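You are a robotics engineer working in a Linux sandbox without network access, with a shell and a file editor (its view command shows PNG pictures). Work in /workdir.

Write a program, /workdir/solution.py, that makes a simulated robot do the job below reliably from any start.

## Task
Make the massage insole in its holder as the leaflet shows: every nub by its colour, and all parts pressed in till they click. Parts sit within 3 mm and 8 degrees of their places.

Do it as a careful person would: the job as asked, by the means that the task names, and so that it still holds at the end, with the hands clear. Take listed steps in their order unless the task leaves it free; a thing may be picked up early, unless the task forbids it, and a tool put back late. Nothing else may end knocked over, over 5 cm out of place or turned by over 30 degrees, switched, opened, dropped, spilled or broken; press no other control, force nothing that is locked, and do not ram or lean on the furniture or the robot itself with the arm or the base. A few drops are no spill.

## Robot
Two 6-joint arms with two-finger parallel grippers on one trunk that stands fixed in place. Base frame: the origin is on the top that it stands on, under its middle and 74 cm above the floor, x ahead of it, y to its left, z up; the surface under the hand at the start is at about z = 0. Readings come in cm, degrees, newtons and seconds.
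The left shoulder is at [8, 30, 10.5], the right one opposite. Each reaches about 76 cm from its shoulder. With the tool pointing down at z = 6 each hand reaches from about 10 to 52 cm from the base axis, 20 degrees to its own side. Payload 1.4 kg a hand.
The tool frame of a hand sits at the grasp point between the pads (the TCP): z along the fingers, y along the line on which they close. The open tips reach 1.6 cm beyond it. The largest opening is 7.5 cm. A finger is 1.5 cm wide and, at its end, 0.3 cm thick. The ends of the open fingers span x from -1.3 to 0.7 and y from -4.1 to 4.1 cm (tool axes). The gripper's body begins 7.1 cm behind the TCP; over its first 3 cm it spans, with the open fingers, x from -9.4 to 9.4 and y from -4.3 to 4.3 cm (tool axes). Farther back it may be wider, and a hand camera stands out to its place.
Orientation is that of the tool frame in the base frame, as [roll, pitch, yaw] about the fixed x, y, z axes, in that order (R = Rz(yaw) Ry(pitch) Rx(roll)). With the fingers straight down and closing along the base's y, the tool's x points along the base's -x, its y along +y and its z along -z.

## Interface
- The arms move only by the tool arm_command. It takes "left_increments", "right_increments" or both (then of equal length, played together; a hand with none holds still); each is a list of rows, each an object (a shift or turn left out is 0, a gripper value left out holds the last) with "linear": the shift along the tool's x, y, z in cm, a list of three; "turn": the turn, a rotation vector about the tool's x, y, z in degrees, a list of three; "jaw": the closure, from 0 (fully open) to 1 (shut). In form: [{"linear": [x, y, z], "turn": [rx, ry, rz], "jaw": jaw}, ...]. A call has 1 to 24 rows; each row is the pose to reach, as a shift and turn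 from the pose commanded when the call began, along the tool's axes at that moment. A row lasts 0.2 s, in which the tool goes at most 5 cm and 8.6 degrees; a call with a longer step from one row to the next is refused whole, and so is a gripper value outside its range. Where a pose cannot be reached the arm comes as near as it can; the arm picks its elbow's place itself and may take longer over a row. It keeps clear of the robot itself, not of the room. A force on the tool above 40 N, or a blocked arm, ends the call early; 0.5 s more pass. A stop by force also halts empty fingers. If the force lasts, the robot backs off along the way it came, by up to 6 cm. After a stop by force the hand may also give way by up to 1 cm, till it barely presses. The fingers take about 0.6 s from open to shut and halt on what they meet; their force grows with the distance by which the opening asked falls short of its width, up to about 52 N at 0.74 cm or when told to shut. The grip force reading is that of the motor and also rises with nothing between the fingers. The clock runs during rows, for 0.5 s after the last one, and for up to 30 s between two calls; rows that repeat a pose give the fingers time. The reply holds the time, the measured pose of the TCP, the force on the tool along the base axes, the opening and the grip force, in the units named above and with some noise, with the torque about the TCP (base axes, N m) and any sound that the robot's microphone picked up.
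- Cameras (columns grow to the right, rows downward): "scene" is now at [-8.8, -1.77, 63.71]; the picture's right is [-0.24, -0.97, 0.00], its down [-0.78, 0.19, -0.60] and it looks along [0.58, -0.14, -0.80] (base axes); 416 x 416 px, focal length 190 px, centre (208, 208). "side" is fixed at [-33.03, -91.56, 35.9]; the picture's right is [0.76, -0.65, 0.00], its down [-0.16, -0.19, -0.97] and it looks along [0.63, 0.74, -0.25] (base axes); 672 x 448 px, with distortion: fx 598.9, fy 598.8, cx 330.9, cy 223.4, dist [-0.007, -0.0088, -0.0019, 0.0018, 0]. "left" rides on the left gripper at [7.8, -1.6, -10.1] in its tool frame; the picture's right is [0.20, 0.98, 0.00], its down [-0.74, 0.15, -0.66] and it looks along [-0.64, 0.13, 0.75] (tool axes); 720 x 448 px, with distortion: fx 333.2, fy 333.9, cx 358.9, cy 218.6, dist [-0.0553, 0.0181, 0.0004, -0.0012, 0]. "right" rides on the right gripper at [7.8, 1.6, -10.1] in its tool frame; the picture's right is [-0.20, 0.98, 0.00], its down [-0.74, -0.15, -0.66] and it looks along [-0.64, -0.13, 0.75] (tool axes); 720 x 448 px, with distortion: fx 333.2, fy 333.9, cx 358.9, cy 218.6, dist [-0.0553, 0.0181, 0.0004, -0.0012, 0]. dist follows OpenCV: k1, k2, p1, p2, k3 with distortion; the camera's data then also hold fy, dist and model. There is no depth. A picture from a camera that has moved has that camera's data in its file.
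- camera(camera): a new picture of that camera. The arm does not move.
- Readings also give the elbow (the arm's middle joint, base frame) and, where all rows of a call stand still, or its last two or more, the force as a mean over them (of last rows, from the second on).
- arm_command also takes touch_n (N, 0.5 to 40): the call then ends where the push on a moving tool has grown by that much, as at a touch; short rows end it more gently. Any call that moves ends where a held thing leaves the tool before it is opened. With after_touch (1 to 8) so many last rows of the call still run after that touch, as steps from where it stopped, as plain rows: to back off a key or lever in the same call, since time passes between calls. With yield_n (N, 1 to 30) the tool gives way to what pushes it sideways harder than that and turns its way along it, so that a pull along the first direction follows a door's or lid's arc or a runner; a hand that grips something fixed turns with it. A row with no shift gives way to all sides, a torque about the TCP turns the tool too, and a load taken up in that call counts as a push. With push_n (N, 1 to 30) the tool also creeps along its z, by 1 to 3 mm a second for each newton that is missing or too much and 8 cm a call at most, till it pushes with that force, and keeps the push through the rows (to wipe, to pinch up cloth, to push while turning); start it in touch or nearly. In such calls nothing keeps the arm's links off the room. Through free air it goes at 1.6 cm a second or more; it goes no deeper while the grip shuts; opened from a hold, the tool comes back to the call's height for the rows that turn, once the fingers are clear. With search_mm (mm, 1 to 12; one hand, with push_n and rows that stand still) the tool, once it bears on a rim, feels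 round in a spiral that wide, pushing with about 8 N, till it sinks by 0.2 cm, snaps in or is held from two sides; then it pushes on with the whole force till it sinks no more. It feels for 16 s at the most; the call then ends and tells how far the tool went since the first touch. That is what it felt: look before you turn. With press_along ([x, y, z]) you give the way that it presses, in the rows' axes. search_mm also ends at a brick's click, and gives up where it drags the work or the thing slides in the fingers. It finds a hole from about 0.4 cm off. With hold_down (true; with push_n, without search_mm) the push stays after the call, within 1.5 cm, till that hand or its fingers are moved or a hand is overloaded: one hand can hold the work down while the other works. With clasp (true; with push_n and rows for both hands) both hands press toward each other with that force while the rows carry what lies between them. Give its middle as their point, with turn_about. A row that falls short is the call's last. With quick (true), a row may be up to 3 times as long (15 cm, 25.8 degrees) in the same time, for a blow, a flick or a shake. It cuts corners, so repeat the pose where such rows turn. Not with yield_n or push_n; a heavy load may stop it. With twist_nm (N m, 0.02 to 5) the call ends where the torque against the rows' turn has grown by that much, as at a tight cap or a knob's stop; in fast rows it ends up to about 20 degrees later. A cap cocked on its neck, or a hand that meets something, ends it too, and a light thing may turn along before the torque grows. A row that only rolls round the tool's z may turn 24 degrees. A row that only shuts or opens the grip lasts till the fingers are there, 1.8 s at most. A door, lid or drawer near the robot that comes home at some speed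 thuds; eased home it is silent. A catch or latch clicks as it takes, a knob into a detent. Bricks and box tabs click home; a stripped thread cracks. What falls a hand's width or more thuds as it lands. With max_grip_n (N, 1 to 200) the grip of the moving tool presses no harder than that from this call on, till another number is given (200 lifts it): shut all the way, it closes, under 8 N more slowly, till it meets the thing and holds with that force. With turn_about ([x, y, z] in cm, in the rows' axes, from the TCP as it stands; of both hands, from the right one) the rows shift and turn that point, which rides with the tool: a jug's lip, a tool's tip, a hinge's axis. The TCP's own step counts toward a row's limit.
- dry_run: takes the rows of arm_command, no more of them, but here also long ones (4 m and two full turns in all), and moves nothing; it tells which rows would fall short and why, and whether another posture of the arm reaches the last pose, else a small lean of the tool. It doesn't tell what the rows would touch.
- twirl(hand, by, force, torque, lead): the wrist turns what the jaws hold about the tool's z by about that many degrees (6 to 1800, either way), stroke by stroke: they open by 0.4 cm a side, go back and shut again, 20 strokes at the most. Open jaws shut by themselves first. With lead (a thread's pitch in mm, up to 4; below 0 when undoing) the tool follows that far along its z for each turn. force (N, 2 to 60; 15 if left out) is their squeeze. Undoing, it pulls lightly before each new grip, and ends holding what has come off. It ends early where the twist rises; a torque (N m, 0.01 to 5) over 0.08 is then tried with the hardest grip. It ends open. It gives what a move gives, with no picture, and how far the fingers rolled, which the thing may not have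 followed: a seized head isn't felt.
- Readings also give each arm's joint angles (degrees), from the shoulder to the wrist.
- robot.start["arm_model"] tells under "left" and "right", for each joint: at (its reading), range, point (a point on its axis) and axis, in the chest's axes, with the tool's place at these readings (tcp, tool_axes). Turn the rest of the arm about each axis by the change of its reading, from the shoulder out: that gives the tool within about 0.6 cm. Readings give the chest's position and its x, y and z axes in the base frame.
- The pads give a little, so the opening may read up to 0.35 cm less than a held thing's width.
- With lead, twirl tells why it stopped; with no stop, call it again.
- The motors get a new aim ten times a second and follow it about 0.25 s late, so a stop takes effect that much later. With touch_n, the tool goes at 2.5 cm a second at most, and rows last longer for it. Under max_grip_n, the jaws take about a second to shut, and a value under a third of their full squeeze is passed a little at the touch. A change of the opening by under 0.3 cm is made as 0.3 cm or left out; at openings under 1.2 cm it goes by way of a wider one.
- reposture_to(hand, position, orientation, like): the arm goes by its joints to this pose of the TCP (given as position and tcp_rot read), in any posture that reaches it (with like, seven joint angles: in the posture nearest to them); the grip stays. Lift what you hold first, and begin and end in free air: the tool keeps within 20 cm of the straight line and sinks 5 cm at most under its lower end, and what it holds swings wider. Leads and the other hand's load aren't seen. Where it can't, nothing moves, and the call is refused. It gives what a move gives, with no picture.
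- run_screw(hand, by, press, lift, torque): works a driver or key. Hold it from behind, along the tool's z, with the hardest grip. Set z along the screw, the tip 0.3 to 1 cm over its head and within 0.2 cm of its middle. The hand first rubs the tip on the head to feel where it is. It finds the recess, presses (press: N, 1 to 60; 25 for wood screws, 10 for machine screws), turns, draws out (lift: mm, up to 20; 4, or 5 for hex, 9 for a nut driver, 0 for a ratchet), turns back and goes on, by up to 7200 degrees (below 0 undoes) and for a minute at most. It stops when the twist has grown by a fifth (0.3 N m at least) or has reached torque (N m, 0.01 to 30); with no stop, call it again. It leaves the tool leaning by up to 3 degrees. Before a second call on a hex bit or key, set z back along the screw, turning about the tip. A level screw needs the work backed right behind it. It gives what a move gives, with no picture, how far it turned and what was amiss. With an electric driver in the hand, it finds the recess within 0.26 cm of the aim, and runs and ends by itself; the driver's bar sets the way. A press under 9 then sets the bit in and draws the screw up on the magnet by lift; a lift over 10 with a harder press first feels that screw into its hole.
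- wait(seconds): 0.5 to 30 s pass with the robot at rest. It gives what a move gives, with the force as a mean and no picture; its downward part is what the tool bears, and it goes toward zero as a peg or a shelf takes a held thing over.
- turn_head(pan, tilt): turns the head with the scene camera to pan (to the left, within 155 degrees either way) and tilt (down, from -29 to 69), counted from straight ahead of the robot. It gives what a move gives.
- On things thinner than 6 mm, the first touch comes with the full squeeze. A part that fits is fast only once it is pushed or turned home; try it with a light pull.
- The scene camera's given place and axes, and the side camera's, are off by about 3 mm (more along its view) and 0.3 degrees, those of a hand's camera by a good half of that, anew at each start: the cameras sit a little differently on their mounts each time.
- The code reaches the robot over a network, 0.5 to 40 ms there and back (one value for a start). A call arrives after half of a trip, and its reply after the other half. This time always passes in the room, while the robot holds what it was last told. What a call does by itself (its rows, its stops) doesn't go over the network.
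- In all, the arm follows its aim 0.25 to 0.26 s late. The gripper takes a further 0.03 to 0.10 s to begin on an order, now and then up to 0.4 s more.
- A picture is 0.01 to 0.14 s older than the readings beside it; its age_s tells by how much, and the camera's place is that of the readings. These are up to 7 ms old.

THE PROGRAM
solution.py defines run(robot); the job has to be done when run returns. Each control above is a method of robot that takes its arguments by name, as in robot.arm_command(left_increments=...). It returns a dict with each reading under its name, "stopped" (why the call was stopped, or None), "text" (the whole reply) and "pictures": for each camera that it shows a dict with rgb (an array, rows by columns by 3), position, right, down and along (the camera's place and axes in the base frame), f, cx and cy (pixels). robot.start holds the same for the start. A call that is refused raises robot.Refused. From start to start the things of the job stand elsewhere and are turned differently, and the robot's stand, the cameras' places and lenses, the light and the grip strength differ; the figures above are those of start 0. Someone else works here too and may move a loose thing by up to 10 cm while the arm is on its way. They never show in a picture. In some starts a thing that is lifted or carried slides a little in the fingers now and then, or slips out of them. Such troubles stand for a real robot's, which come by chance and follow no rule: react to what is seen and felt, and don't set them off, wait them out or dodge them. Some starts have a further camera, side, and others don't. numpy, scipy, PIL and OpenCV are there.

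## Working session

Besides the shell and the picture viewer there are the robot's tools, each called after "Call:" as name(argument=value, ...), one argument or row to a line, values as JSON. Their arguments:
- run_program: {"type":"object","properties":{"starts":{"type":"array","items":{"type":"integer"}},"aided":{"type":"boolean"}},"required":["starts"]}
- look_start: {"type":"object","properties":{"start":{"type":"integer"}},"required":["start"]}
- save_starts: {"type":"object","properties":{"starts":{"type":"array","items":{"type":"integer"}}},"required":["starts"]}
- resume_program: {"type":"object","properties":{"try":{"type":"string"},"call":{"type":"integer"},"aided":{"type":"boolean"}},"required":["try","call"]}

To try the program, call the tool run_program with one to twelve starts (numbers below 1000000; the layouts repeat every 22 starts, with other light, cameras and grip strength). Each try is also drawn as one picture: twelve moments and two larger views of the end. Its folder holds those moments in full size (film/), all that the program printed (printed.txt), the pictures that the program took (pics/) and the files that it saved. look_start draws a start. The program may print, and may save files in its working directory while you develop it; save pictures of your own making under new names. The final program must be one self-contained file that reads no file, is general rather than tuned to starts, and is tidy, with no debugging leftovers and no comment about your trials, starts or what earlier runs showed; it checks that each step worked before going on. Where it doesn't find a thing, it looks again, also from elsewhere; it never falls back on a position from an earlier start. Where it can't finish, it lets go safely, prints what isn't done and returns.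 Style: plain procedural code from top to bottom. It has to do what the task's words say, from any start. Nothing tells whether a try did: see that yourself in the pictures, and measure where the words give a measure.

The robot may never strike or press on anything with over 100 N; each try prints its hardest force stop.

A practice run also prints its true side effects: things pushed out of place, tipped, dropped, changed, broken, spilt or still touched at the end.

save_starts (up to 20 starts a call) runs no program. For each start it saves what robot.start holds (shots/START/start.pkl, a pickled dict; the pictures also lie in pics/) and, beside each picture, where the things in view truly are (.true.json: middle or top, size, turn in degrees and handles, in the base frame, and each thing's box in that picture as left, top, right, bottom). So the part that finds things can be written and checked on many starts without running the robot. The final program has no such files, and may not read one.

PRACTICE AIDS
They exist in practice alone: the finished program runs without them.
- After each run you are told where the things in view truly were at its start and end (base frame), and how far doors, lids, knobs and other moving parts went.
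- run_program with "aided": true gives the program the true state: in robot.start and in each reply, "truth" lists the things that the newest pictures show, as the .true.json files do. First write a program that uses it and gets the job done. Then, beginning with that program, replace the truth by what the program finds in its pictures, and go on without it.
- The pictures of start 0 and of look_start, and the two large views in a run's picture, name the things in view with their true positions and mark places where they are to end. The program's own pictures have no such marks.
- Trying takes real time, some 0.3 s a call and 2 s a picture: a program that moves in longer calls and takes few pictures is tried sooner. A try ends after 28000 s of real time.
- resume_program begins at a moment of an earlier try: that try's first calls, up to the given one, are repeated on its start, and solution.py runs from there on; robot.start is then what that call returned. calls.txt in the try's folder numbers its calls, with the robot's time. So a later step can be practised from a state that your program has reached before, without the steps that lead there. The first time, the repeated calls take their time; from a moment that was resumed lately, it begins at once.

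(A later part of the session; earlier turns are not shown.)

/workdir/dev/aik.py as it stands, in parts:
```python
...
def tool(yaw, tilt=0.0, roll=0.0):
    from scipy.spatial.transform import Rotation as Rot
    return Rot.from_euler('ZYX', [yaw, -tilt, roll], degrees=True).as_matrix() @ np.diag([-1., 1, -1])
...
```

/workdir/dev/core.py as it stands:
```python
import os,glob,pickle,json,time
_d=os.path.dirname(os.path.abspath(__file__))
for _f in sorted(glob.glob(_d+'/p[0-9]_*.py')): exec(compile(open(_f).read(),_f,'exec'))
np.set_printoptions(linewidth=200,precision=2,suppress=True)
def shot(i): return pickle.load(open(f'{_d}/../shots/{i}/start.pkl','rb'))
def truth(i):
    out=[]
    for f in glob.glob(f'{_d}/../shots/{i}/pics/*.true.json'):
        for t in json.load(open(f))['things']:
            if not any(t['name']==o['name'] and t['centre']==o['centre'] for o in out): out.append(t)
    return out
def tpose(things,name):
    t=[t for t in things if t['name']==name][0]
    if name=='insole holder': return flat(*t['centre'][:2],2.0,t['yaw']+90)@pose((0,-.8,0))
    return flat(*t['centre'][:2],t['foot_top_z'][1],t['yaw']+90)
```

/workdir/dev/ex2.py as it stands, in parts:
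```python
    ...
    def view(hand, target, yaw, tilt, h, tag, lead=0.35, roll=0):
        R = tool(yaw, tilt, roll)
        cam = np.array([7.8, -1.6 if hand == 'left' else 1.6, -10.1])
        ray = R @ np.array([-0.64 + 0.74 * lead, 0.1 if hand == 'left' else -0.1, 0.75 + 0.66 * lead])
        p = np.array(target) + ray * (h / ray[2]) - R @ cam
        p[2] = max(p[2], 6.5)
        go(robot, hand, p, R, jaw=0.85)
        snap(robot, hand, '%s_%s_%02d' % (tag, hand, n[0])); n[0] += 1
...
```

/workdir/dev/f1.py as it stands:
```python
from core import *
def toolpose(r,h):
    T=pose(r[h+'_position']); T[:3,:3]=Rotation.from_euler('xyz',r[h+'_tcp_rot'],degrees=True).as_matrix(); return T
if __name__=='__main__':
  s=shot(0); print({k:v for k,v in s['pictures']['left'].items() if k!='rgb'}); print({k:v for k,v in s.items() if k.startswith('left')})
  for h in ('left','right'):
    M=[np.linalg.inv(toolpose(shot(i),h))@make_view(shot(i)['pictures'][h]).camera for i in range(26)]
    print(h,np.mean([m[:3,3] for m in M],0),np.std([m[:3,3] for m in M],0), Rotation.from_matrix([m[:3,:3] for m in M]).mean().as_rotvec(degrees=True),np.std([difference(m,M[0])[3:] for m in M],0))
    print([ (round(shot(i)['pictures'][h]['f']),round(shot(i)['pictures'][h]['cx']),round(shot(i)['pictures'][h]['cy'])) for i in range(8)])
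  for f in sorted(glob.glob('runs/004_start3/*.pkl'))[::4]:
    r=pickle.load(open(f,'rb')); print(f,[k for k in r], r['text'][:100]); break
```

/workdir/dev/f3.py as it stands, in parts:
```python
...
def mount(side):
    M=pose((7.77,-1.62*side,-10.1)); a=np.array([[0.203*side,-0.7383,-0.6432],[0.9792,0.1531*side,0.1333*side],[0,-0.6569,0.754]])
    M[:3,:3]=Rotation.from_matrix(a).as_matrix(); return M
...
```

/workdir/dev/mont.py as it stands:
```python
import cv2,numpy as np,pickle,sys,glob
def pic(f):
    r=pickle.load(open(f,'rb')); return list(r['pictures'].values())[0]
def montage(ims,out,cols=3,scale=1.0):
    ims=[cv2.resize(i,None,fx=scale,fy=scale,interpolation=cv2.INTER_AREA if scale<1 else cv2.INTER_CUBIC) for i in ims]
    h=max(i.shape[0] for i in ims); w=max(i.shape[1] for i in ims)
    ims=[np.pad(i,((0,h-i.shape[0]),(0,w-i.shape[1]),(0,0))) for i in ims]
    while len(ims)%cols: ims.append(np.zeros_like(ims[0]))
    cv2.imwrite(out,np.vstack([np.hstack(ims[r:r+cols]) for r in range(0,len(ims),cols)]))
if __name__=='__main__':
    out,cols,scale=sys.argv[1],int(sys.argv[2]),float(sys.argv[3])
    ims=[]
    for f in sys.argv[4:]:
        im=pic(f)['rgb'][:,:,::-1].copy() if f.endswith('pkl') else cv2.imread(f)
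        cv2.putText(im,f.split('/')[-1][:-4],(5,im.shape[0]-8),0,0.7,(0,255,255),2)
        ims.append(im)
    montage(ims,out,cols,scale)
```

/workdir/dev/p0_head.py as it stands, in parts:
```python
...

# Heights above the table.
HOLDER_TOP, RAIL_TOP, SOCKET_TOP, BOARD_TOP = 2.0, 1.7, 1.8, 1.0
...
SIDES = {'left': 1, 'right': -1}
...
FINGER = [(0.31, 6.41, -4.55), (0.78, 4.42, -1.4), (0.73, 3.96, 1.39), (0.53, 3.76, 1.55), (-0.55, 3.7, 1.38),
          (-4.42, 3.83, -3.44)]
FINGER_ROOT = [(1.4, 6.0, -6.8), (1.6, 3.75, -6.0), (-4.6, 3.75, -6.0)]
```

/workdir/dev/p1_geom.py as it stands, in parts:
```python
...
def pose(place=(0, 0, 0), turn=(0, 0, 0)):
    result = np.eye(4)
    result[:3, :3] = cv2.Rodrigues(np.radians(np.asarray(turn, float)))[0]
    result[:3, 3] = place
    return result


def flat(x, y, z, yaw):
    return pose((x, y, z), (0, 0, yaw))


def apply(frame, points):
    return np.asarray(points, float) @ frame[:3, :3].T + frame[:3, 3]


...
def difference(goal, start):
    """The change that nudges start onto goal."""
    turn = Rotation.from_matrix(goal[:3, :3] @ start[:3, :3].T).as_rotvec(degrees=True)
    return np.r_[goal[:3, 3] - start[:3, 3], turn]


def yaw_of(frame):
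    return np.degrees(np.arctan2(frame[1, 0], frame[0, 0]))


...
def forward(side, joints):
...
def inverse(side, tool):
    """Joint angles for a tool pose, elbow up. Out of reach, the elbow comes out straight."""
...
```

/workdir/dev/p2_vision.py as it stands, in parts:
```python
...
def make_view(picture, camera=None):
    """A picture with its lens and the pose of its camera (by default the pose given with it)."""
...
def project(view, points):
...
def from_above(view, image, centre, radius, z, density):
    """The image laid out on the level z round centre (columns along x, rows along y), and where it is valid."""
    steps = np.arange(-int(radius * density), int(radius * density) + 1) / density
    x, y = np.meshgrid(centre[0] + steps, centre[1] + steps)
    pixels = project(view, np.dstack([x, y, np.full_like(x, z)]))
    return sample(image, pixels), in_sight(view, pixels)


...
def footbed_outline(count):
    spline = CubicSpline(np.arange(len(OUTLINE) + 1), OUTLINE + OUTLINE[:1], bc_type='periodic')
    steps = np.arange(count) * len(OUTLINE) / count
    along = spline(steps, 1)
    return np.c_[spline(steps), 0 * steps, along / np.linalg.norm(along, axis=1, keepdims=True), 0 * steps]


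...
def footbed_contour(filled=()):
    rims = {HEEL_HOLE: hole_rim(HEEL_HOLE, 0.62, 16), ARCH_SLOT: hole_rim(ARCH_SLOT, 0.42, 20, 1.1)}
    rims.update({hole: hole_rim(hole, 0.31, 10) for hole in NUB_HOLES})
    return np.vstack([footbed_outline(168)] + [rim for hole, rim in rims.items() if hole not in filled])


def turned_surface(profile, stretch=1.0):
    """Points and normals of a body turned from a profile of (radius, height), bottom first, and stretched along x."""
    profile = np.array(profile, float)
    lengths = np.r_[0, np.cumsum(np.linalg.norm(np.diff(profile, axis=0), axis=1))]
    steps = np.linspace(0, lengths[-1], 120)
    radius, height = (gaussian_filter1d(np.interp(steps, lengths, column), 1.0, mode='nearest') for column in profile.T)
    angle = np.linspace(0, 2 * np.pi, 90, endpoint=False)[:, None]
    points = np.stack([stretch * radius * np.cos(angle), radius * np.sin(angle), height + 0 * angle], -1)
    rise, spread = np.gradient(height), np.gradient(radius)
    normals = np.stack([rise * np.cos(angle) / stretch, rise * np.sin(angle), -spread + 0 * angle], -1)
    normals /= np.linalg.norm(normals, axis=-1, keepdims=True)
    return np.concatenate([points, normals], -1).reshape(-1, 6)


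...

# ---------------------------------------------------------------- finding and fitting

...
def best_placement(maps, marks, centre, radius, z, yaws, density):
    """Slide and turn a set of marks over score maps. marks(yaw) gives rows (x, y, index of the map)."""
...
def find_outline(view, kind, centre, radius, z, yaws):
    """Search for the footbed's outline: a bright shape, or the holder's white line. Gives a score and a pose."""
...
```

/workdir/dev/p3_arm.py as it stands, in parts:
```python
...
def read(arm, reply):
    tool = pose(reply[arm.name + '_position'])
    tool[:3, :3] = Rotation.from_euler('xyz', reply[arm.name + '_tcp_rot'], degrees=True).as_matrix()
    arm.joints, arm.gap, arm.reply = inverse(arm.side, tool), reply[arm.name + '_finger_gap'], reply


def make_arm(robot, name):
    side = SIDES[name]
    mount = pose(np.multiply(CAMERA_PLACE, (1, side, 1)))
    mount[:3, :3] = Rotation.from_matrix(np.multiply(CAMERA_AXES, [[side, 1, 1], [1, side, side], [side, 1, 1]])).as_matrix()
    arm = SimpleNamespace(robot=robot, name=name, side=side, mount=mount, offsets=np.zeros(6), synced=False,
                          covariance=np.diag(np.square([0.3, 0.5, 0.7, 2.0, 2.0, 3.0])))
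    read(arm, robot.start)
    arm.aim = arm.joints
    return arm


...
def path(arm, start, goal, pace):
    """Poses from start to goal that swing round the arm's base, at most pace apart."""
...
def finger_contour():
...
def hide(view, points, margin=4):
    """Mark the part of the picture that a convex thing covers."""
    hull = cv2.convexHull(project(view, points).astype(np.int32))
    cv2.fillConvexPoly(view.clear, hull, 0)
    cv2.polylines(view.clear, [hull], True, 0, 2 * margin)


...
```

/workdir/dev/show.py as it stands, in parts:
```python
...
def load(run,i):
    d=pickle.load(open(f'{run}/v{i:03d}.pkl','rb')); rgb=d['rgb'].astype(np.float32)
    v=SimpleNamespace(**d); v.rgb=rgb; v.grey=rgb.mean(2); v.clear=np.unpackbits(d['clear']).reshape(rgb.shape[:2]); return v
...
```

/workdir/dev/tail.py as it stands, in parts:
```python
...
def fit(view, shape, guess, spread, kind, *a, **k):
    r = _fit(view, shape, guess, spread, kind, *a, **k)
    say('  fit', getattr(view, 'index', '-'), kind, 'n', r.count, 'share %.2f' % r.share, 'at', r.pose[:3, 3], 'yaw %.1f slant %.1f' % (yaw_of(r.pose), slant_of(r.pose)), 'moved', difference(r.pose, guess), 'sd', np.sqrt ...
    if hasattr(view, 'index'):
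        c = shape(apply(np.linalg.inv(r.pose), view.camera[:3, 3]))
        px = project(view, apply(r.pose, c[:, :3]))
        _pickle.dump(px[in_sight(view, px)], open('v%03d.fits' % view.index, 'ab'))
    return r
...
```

View /workdir/tmp/a.png

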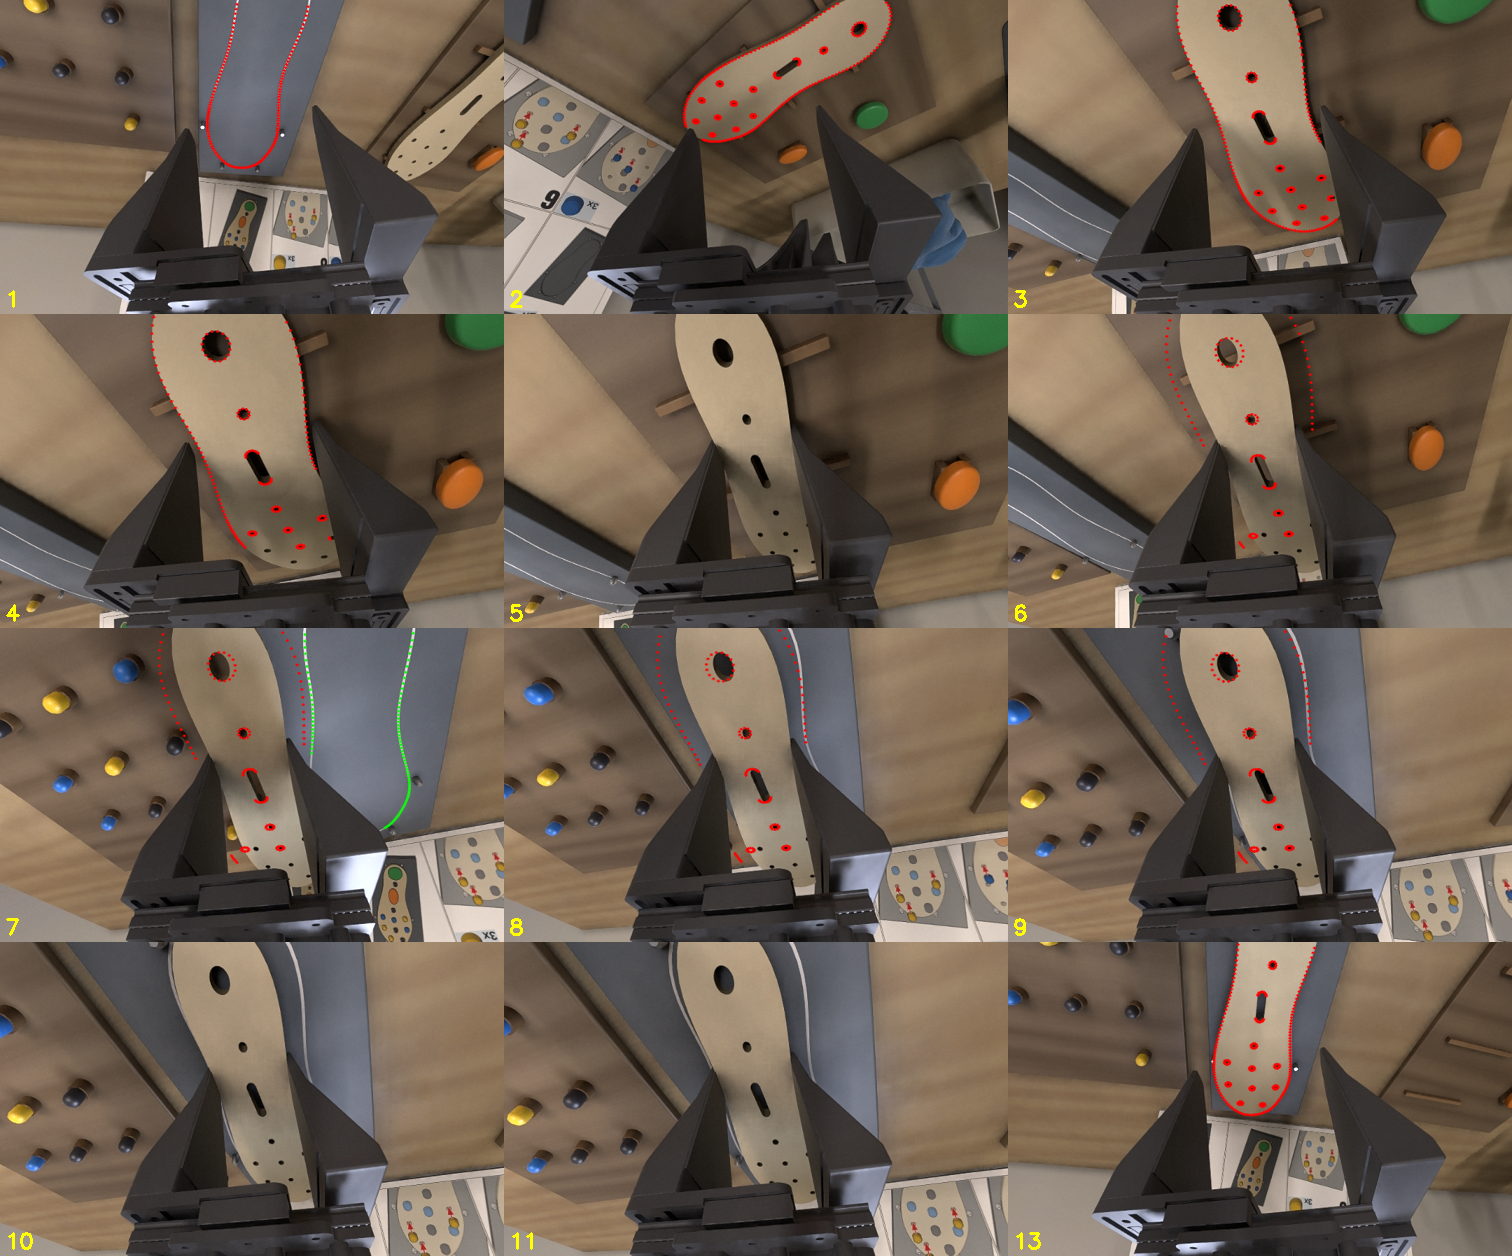

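```bash
cd /workdir; cut -c1-200 runs/008_start3/log.txt | tail -n +5; python3 dev/show.py 008_start3 3 0.7 - 4 5 6 7 8 9 10 11 13
```

```text
  send t=4.5 left 10 None  at [27.67  6.94 15.81] slack [ 0.04 -1.03  0.91  0.02  0.1  -0.15] F [1.8, -1.1, 1.0] gap 7.5 0.1  
LOOK 1 left
score 0.7402103969029018
  fit 1 line n 122 share 0.99 at [30.2   3.94  2.04] yaw 0.8 slant 2.1 moved [ 0.21  0.04  0.04 -2.1   0.45 -0.21] sd [0.05 0.02 0.06 0.52 0.19 0.09]
  learn left [-0.    0.04  0.08  0.79  1.44 -0.28] left over z -0.03 slant 0.44
  send t=7.0 left 8 None  at [27.85 25.9  16.42] slack [-0.45 -0.34  0.28  0.25 -0.55 -0.11] F [2.6, -1.2, 2.3] gap 7.5 0.0  
LOOK 2 left
score 0.7763605117797852
  fit 2 bright n 251 share 1.00 at [31.66 26.13  2.46] yaw -0.3 slant 0.9 moved [-0.04  0.03 -0.04 -0.79  0.46 -0.25] sd [0.01 0.   0.03 0.23 0.1  0.04]
  learn left [ 0.01  0.03  0.02  0.64  1.83 -0.94] left over z -0.00 slant 0.44
  send t=8.8 left 4 None  at [27.25 26.86  7.96] slack [-0.45  0.5   0.46 -0.5  -0.58 -0.49] F [0.4, -2.5, 1.5] gap 7.5 0.0  
  send t=9.5 left 1 None  at [27.29 26.91  6.53] slack [-0.18  0.66  0.52 -0.53 -0.37 -0.32] F [1.2, -0.3, 2.4] gap 7.5 0.1  
LOOK 3 left
  fit 3 bright n 284 share 1.00 at [31.74 26.38  2.46] yaw -0.9 slant 0.3 moved [-0.09  0.06 -0.04  0.08 -0.07 -0.03] sd [0.01 0.   0.01 0.12 0.04 0.02]
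  learn left [ 0.01  0.01 -0.    0.67  2.04 -0.22] left over z -0.02 slant 0.13
  trim True [-0.04  0.05 -0.09] [ 0.17 -0.01 -0.07]
  send t=11.0 left 4 None  at [27.19 27.    3.43] slack [ 0.01  0.38  0.58 -0.57  0.41 -0.07] F [0.7, -0.8, 2.3] gap 7.5 0.1  
  trim True [ 0.07 -0.04  0.03] [-0.06 -0.19  0.33]
LOOK 4 left
  fit 4 bright n 186 share 0.94 at [31.73 26.46  2.46] yaw -0.3 slant 0.2 moved [-0.02  0.   -0.02 -0.01  0.11 -0.09] sd [0.   0.   0.01 0.15 0.06 0.02]
  learn left [ 0.01  0.   -0.02  0.64  2.08 -0.12] left over z -0.03 slant 0.15
  trim True [ 0.05 -0.03  0.02] [-0.07 -0.08  0.24]
  send t=12.7 left 1 1.0  at [27.18 26.97  3.37] slack [-0.09  0.31  0.46 -0.47  0.31 -0.27] F [-0.9, -1.1, 1.8] gap 4.31 54.4  
LOOK 5 left
  send t=14.3 left 5 None  at [27.09 27.02  8.22] slack [ 0.04 -0.7  -0.79  0.5   0.39 -0.13] F [-0.9, 0.6, -2.1] gap 4.31 53.8  
LOOK 6 left
  fit 6 bright n 30 share 0.26 at [31.83 26.3   7.24] yaw -1.8 slant 0.2 moved [ 0.2  -0.21  0.02 -0.2  -0.45 -1.72] sd [0.02 0.01 0.03 1.79 0.31 0.1 ]
  send t=16.1 left 6 None  at [25.52 13.38  7.67] slack [ 0.37  0.71 -1.1  -0.03 -0.02  0.35] F [-1.7, 2.5, -1.6] gap 4.31 53.6  
LOOK 7 left
  fit 7 bright n 37 share 0.33 at [30.28 12.77  6.72] yaw -1.2 slant 2.7 moved [-0.01 -0.08  0.03 -1.75  0.18 -1.9 ] sd [0.02 0.01 0.02 0.86 0.24 0.1 ]
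  fit 7 line n 75 share 1.00 at [30.67  5.06  2.11] yaw 0.9 slant 0.6 moved [ 0.3   0.17  0.14  0.42 -0.63  0.27] sd [0.03 0.03 0.09 0.77 0.27 0.17]
  learn left [ 0.01  0.03 -0.01  0.67  2.06  0.04] left over z 0.09 slant 0.56
  send t=17.6 left 4 None  at [25.75  5.34  7.79] slack [ 0.12  0.71 -0.96  0.83  0.7   0.25] F [-2.2, 3.5, -1.9] gap 4.31 53.9  
LOOK 8 left
  fit 8 bright n 29 share 0.26 at [30.58  4.96  6.86] yaw 0.8 slant 0.6 moved [ 0.04  0.01 -0.03  0.25  0.03 -0.23] sd [0.02 0.01 0.02 1.76 0.23 0.1 ]
  fit 8 line n 0 share 0.00 at [30.67  5.08  2.09] yaw 1.1 slant 0.6 moved [0. 0. 0. 0. 0. 0.] sd [0.3 0.3 0.2 0.4 0.4 1. ]
  send t=18.5 left 1 None  at [25.8   5.49  5.61] slack [-0.25  0.58  0.42 -0.46  0.4   0.08] F [1.0, -0.6, 1.0] gap 4.31 54.2  
LOOK 9 left
  fit 9 bright n 28 share 0.25 at [30.68  5.19  4.64] yaw 1.2 slant 1.3 moved [ 0.05  0.02 -0.05  1.01 -0.11 -0.18] sd [0.02 0.01 0.02 1.15 0.21 0.08]
  fit 9 line n 0 share 0.00 at [30.67  5.08  2.09] yaw 1.1 slant 0.6 moved [0. 0. 0. 0. 0. 0.] sd [0.3 0.3 0.2 0.4 0.4 1. ]
  send t=19.5 left 1 None  at [25.79  5.4   5.58] slack [-0.16  0.54  0.37 -0.43 -0.3  -0.45] F [-1.6, 0.5, 0.6] gap 4.31 54.4  
  trim True [-0.   -0.01  0.11] [-0.7  -0.11 -0.16]
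  send t=20.4 left 2 None  at [25.61  5.44  4.57] slack [-0.48  0.28  0.38 -0.54 -0.55 -0.86] F [0.5, -0.5, 0.6] gap 4.31 53.9  
  send t=21.2 left 1 None  at [25.81  5.6   4.4 ] slack [-0.28  0.22  0.11 -0.43  0.26 -0.45] F [-2.5, 2.0, -0.8] gap 4.31 54.2  
  send t=21.9 left 1 None  at [25.76  5.4   4.46] slack [-0.22 -0.91  0.21 -0.53 -0.31 -0.4 ] F [0.1, -0.7, -1.1] gap 4.31 53.9  
  trim False [ 0.02 -0.01  0.22] [ 0.1  -0.09 -0.28]
LOOK 10 left
  send t=23.4 left 4 None  at [25.78  5.4   3.88] slack [ 0.07  0.95  0.72 -0.72  0.41 -0.31] F [-0.9, 0.8, 3.5] gap 4.31 54.2  
LOOK 11 left
  send t=24.4 left 1 0.0  at [25.78  5.75  3.86] slack [ 0.3   0.86  0.73 -1.26  0.15  0.24] F [-1.4, 0.7, 2.9] gap 7.5 0.0  
LOOK 12 left
  send t=25.8 left 4 None  at [25.72  5.77  7.67] slack [ 0.19 -0.71 -0.75  0.52  0.05  0.25] F [0.9, 0.1, -1.3] gap 7.5 0.0  
  send t=26.8 left 2 None  at [25.61  5.86 10.87] slack [ 0.14 -0.42 -0.99  0.54  0.02  0.3 ] F [0.2, 0.6, -1.8] gap 7.5 0.1  
  send t=29.2 left 9 None  at [27.64  7.42 15.89] slack [-0.04 -0.74 -0.78  0.48 -0.4  -0.26] F [-3.1, 1.6, -2.5] gap 7.5 0.1  
LOOK 13 left
  fit 13 bright n 228 share 1.00 at [30.71  5.16  2.89] yaw 1.8 slant 1.2 moved [ 0.04  0.08  0.   -1.11  0.91  0.75] sd [0.01 0.01 0.03 0.22 0.12 0.06]
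  learn left [ 0.    0.11 -0.04  0.67  2.21 -2.28] left over z 0.06 slant 0.83
```

View /workdir/tmp/a.png

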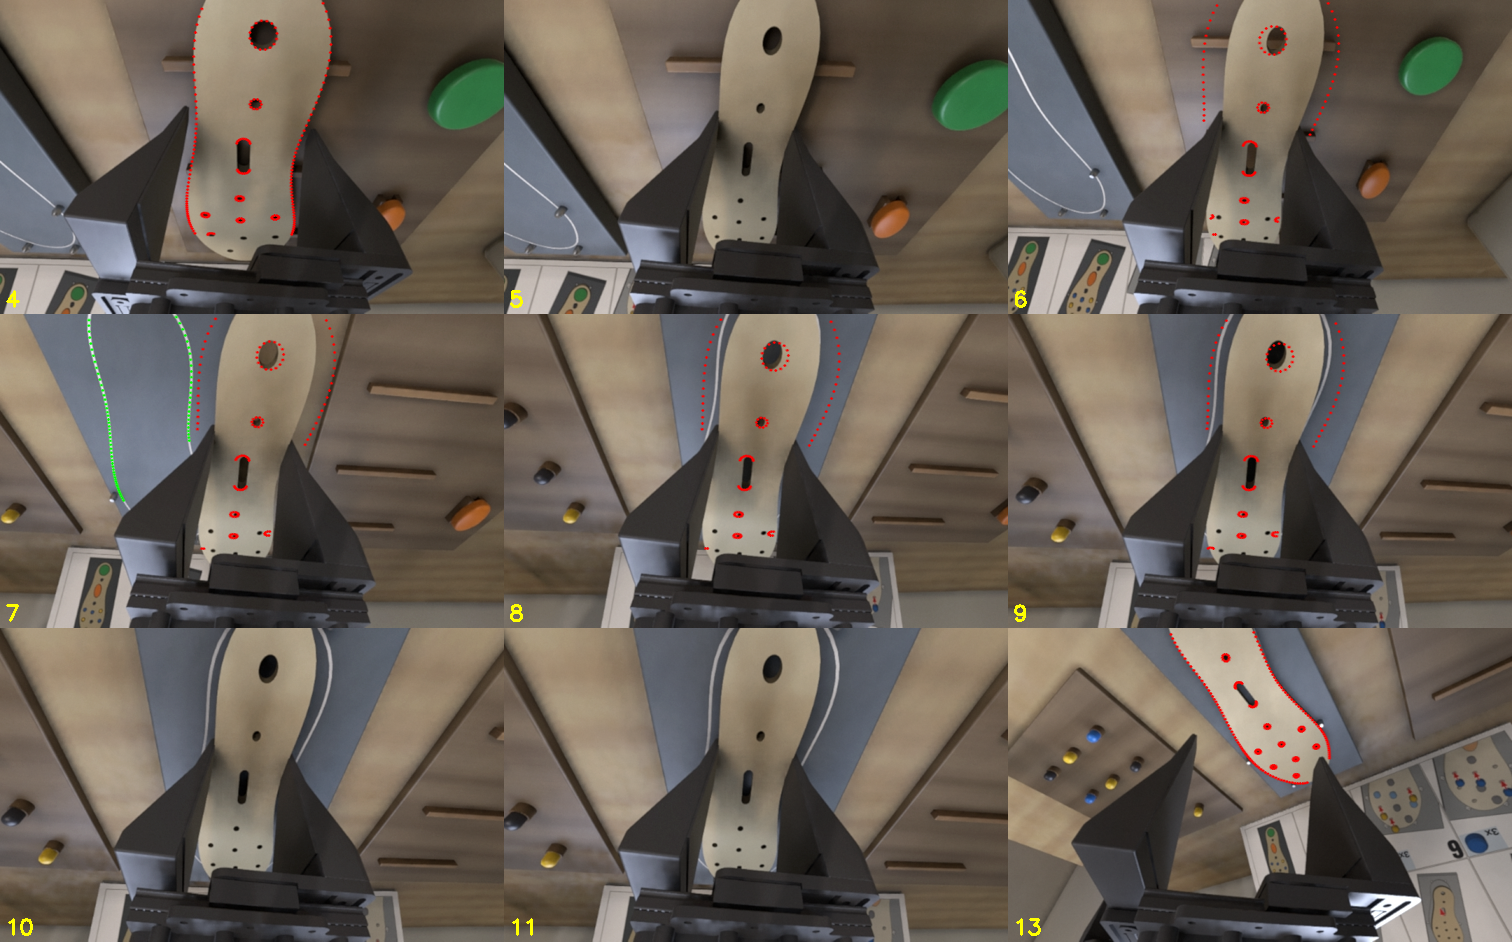

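```bash
cd /workdir; cat > dev/o1.py <<'E'
from core import *
from show import load
from scipy.optimize import least_squares
from f1 import toolpose
from f3 import mount
# exploration pictures of run 004: fit footbed/holder, then offsets
for st in (0,3):
  T=truth(st); S=shot(st)
  for h in ('left','right'):
    side=SIDES[h]; v=make_view(S['pictures'][h],mount(side)); C=finger_contour()
    M=np.linalg.inv(fit(v,lambda e:C,np.eye(4),[.2]*6,'dark').pose)@mount(side)
    obs=[]
    for f in sorted(glob.glob(f'runs/004_start{st}/*_{h}_*.pkl')):
        if 'nub' in f: continue
        v=make_view(pickle.load(open(f,'rb'))['pictures'][h]); tool=v.camera@np.linalg.inv(mount(side)); v.camera=tool@M
        arm=SimpleNamespace(gap=1.2); finger=np.array(FINGER+FINGER_ROOT)-(0,3.15,0)
        for s in (1,-1): hide(v,apply(tool,finger*(1,s,1)))
        v.clear[335:,80:640]=0
        kind,name=('bright','moulded footbed') if 'foot' in f else ('line','insole holder')
        P0=tpose(T,name); con=footbed_contour() if kind=='bright' else footbed_outline(168)*[.99,.985,1,1,1,1]
        sc,P=find_outline(v,kind,P0[:2,3],4,P0[2,3],yaw_of(P0)+np.arange(-8,9,2))
        r=fit(v,lambda e:con,P,[1,1,1,3,3,3],kind,(25,18,12,8,5,3,2,2))
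        if r.share>.9: obs.append((inverse(side,tool),np.linalg.inv(tool)@r.pose,P0,r.covariance))
    if st==0 and h=='right':
        for i,kind,name in ((1,'line','insole holder'),(2,'bright','moulded footbed'),(3,'bright','moulded footbed'),(4,'bright','moulded footbed')):
            v=load('runs/008_start0',i); P0=tpose(T,name); con=footbed_contour() if kind=='bright' else footbed_outline(168)*[.99,.985,1,1,1,1]
            sc,P=find_outline(v,kind,P0[:2,3],4,P0[2,3],yaw_of(P0)+np.arange(-8,9,2))
            r=fit(v,lambda e:con,P,[1,1,1,3,3,3],kind,(25,18,12,8,5,3,2,2)); obs.append((v.joints,np.linalg.inv(v.hand)@r.pose,P0,r.covariance))
    def res(x,flex):
        out=[]
        for q,L,P0,cov in obs:
            a=np.radians(q[1]); b=a+np.radians(q[2]-13.76)
            g=np.array([0,x[6]*(np.sin(a)+.7*np.sin(b)),x[7]*np.sin(b),0,0,0])*flex
            d=difference(forward(side,q+x[:6]+g)@L,P0); out.append(d/[.12,.12,.08,.3,.3,.6])
        return np.r_[np.ravel(out),x/3]
    for flex in (0,1):
        s=least_squares(res,np.zeros(8),args=(flex,)); R=s.fun[:-8].reshape(-1,6)*[.12,.12,.08,.3,.3,.6]
        print(st,h,len(obs),flex,s.x,'rms',np.sqrt((R**2).mean(0)))
    if st==0 and h=='right': print(R)
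E
python3 dev/o1.py
```

```text
0 left 9 0 [-0.22  1.55 -1.11  1.91  1.41 -2.97  0.    0.  ] rms [0.08 0.14 0.13 0.23 0.15 0.2 ]
0 left 9 1 [-0.21  3.15 -2.12  1.97  1.42 -2.95 -1.6   0.89] rms [0.07 0.13 0.06 0.2  0.14 0.2 ]
0 right 9 0 [-1.3   1.73 -1.33  2.28 -1.98 -3.15  0.    0.  ] rms [0.08 0.17 0.11 0.43 0.37 0.31]
0 right 9 1 [-1.31  1.01  0.52  2.11 -2.   -3.16  0.45 -1.48] rms [0.09 0.15 0.09 0.36 0.39 0.3 ]
[[-0.05 -0.1  -0.02  0.38 -0.19  0.27]
 [ 0.02 -0.13 -0.06 -0.13 -0.2  -0.21]
 [-0.1  -0.09 -0.11 -0.67 -0.01 -0.18]
 [ 0.04 -0.1   0.13 -0.34 -0.19 -0.65]
 [-0.03 -0.03  0.14 -0.31 -0.1  -0.3 ]
 [-0.14 -0.09 -0.14 -0.27  0.02  0.11]
 [ 0.09  0.15 -0.    0.16  0.59 -0.12]
 [ 0.06  0.13  0.02  0.34  0.71 -0.37]
 [-0.15  0.31  0.04  0.31  0.65 -0.05]]
3 left 14 0 [ 0.5   0.34 -0.18  0.58  1.76 -1.4   0.    0.  ] rms [0.1  0.17 0.08 0.36 0.27 0.24]
3 left 14 1 [ 0.5   0.45  1.11  0.59  1.76 -1.41 -0.11 -1.33] rms [0.1  0.17 0.08 0.35 0.28 0.24]
3 right 3 0 [ 2.28 -2.23  2.73 -4.08  0.56 -0.18  0.    0.  ] rms [0.13 0.05 0.14 0.53 0.54 0.35]
3 right 3 1 [ 2.27 -3.06  1.58 -4.11  0.54 -0.21  0.7   1.21] rms [0.13 0.06 0.12 0.55 0.56 0.37]
```

```bash
cd /workdir; python3 - <<'E'
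import sys; sys.path.insert(0,'dev')
from core import *
from mont import *
a=pic('runs/004_start3/nub_right_23.pkl')['rgb'][0:200,140:500,::-1]
b=pic('runs/004_start0/nub_right_18.pkl')['rgb'][0:200,140:560,::-1]
montage([np.clip(a*1.6,0,255).astype(np.uint8),np.clip(b*1.6,0,255).astype(np.uint8)],'tmp/a.png',1,3.2)
E
```

```text
(no output)
```

View /workdir/tmp/a.png

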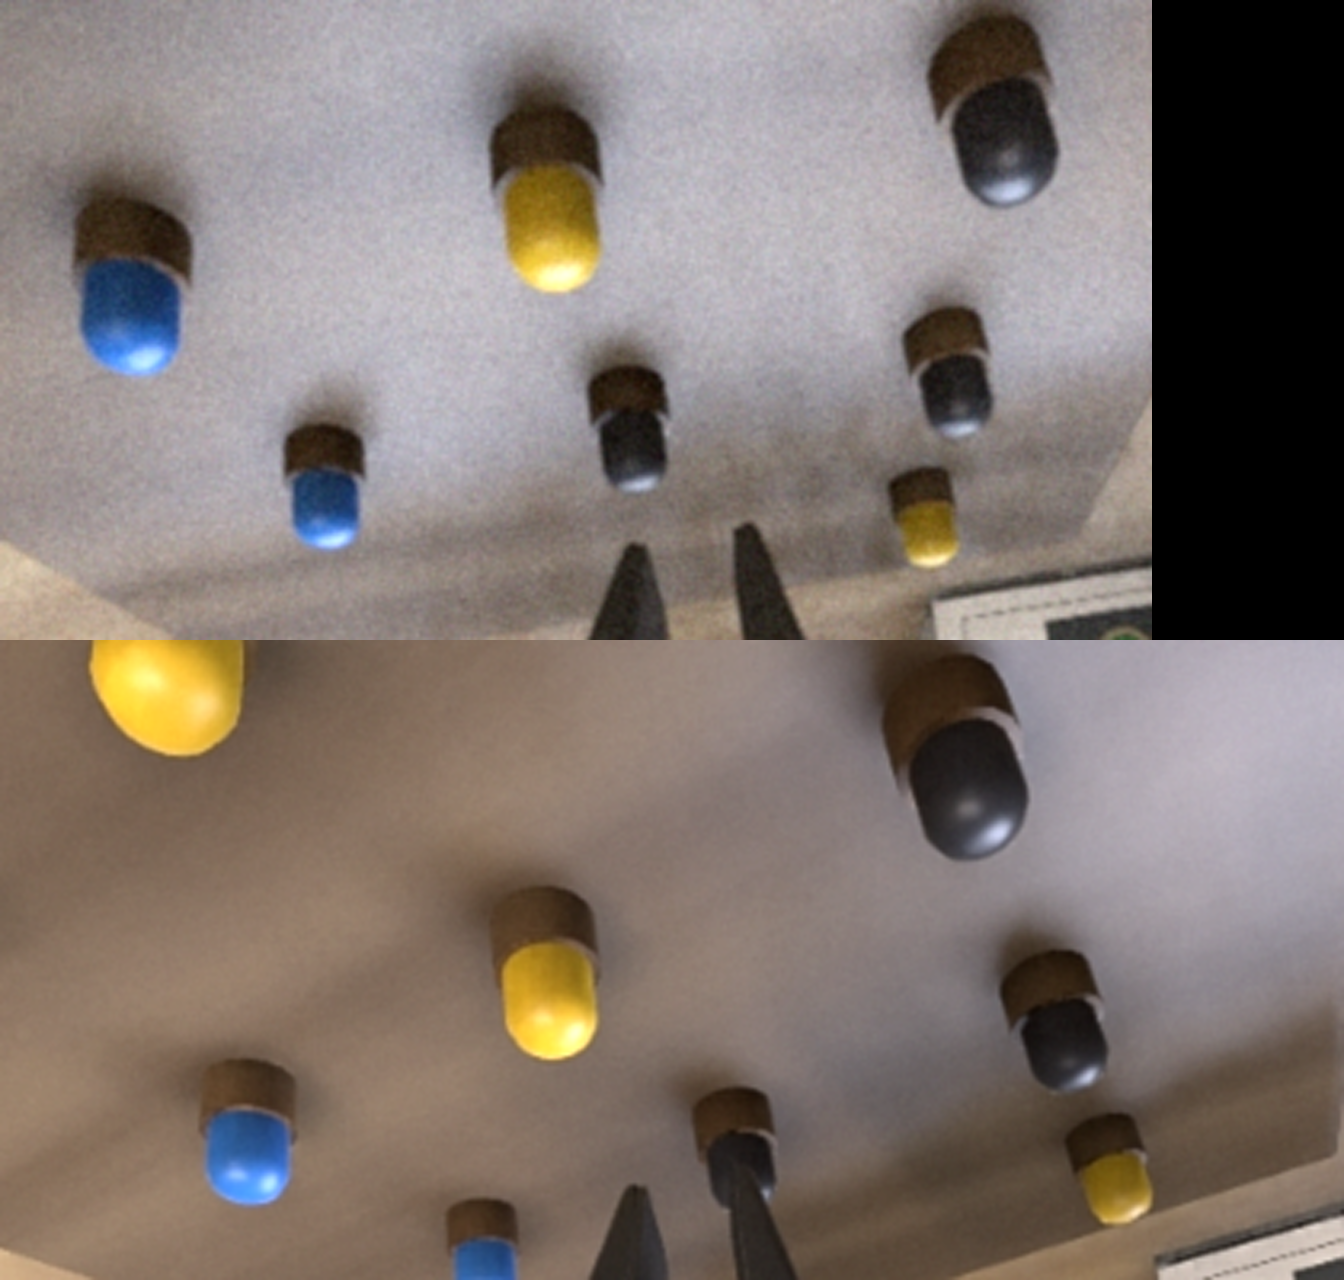

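```bash
cd /workdir; python3 - <<'E'
p='/workdir/dev/p2_vision.py'; s=open(p).read()
a=s.index('def turned_surface('); b=s.index('# ---------------------------------------------------------------- finding and fitting')
s=s[:a]+'''def turned(profile, stretch=1.0):
    """Points on a body turned from a profile of (radius, height) and stretched along x."""
    radius, height = np.transpose(profile)
    angle = np.linspace(0, 2 * np.pi, 36, endpoint=False)[:, None]
    return np.stack([stretch * radius * np.cos(angle), radius * np.sin(angle), height + 0 * angle], -1).reshape(-1, 3)


def dome(radius, bottom, rise):
    return [(radius * np.cos(angle), bottom + rise * np.sin(angle)) for angle in np.linspace(0, np.pi / 2, 9)]


def silhouette(body, eye, count):
    """The contour of a convex body as seen from eye, which is given in the body's frame."""
    ahead = (body.mean(0) - eye) / np.linalg.norm(body.mean(0) - eye)
    right = np.cross(ahead, np.eye(3)[np.argmin(np.abs(ahead))])
    seen = (body - eye) @ np.c_[right, np.cross(ahead, right)] / ((body - eye) @ ahead)[:, None]
    hull = cv2.convexHull(np.float32(seen * 1000), clockwise=True, returnPoints=False).ravel()
    hull = np.r_[hull, hull[0]]
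    lengths = np.r_[0, np.cumsum(np.linalg.norm(np.diff(seen[hull], axis=0), axis=1))]

    def around(shares):
        return np.array([np.interp(shares % 1 * lengths[-1], lengths, column) for column in body[hull].T]).T

    shares = np.arange(count) / count
    along = around(shares + 0.01) - around(shares - 0.01)
    along -= np.outer(along @ ahead, ahead)
    return np.c_[around(shares), along / np.linalg.norm(along, axis=1, keepdims=True)]


def board_contour(eye, occupied):
    """The sockets' feet and the nubs in them. The board's frame lies on the sockets' tops."""
    rows = []
    for socket in SOCKETS:
        shift = np.r_[socket, 0, 0, 0, 0]
        foot = silhouette(turned(SOCKET), eye - shift[:3], 24)
        rows.append(foot[foot[:, 2] < -0.2] + shift)
        if socket in occupied:
            rows.append(silhouette(turned(NUB), eye - shift[:3], 24) + shift)
    return np.vstack(rows)


'''+s[b:]
s+='''

def find_board(view, centre, radius, yaws):
    """Search for the grid of nubs and sockets, as spots that stand out. Gives a score and a pose."""
    density = 4
    image, valid = from_above(view, np.log(view.rgb + 10), centre, radius + 15, SOCKET_TOP + 0.4, density)
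    ground = cv2.medianBlur(np.uint8(image * 45), 15) / np.float32(45)
    spots = np.linalg.norm(cv2.GaussianBlur(image - ground, (0, 0), 1.2), axis=2)
    around = cv2.dilate(spots, np.uint8(np.abs(np.hypot(*np.mgrid[-11:12, -11:12]) - 10) < 1))
    score = cv2.GaussianBlur(cv2.dilate(np.clip((spots - around) / 0.3, 0, 1), np.ones((3, 3))), (0, 0), 1.0)
    score = np.where(valid, score, 0.25).astype(np.float32)
    sockets = np.c_[SOCKETS, np.zeros(len(SOCKETS))]
    return best_placement([score], lambda yaw: apply(flat(0, 0, 0, yaw), sockets), np.asarray(centre), radius,
                          SOCKET_TOP, yaws, density)
'''
open(p,'w').write(s)
p='/workdir/dev/p0_head.py'; s=open(p).read()
s=s.replace('''# Heights above''','''# The nub board, and profiles of (radius, height) with 0 where a part rests.
SOCKETS = [(x, y) for y in (6, 0, -6) for x in (-6, 0, 6)] + [(12, 6)]
SOCKET = [(0.7, -0.8), (0.7, 0.0)]
NUB = [(0.6, 0.0)] + [(0.6 * np.cos(a), 0.6 + 0.6 * np.sin(a)) for a in np.linspace(0, np.pi / 2, 9)]

# Heights above''')
open(p,'w').write(s)
p='/workdir/dev/p3_arm.py'; s=open(p).read()
s=s.replace("[0.3, 0.5, 0.7, 2.0, 2.0, 3.0]","[0.2, 1.5, 1.5, 2.5, 2.0, 3.0]")
open(p,'w').write(s)
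E
cat > dev/n1.py <<'E'
from core import *
from f3 import mount
from mont import montage
from scipy.optimize import least_squares
def tboard(T):
    b=[t for t in T if t['name']=='nub board'][0]
    return flat(*b['centre'][:2],1.8,b['yaw']+90)@pose((-3,1.5,0))
def exviews(st,h,tag):
    side=SIDES[h]; v=make_view(shot(st)['pictures'][h],mount(side)); C=finger_contour()
    M=np.linalg.inv(fit(v,lambda e:C,np.eye(4),[.2]*6,'dark').pose)@mount(side)
    for f in sorted(glob.glob(f'runs/004_start{st}/{tag}_{h}_*.pkl')):
        v=make_view(pickle.load(open(f,'rb'))['pictures'][h]); tool=v.camera@np.linalg.inv(mount(side)); v.camera=tool@M
        finger=np.array(FINGER+FINGER_ROOT)-(0,3.15,0)
        for s in (1,-1): hide(v,apply(tool,finger*(1,s,1)))
        v.clear[335:,80:640]=0; v.tool=tool
        yield v
if __name__=='__main__':
  for i in range(26):
    v=make_view(shot(i)['pictures']['scene']); t0=time.time()
    sc,P=find_board(v,(30,0),50,np.arange(-42,43,3)); print(i,round(sc,2),difference(P,tboard(truth(i)))[[0,1,5]],round(time.time()-t0,2),end=' | ')
  print()
  ims=[];data=[]
  for st in (0,3):
    P0=tboard(truth(st))
    for v in exviews(st,'right','nub'):
        t0=time.time(); sc,P=find_board(v,P0[:2,3],3.5,yaw_of(P0)+np.arange(-8,9,2))
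        r=fit(v,lambda e:board_contour(e,SOCKETS),P,[1,1,1,3,3,3],'any',(16,12,8,5,3,2,2))
        print(st,round(sc,2),r.count,round(r.share,2),difference(r.pose,P0),np.sqrt(np.diag(r.covariance)),round(time.time()-t0,2))
        if r.share>.7: data.append((v,r.pose))
        im=np.clip(v.rgb[:,:,::-1]*1.5,0,255).astype(np.uint8).copy(); c=board_contour(apply(np.linalg.inv(r.pose),v.camera[:3,3]),SOCKETS)
        for p in project(v,apply(r.pose,c[:,:3])): cv2.circle(im,tuple((p*16).astype(int).tolist()),8,(0,0,255),-1,cv2.LINE_AA,4)
        ims.append(im[:300])
  montage(ims[1::3],'tmp/a.png',2,1)
  pickle.dump(data,open('tmp/nubviews.pkl','wb'))
E
python3 dev/n1.py
```

```text
Traceback (most recent call last):
  File "/workdir/dev/n1.py", line 20, in <module>
    sc,P=find_board(v,(30,0),50,np.arange(-42,43,3)); print(i,round(sc,2),difference(P,tboard(truth(i)))[[0,1,5]],round(time.time()-t0,2),end=' | ')
                                                                                       ~~~~~~^^^^^^^^^^
  File "/workdir/dev/n1.py", line 6, in tboard
    b=[t for t in T if t['name']=='nub board'][0]
      ~~~~~~~~~~~~~~~~~~~~~~~~~~~~~~~~~~~~~~~~^^^
IndexError: list index out of range
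```

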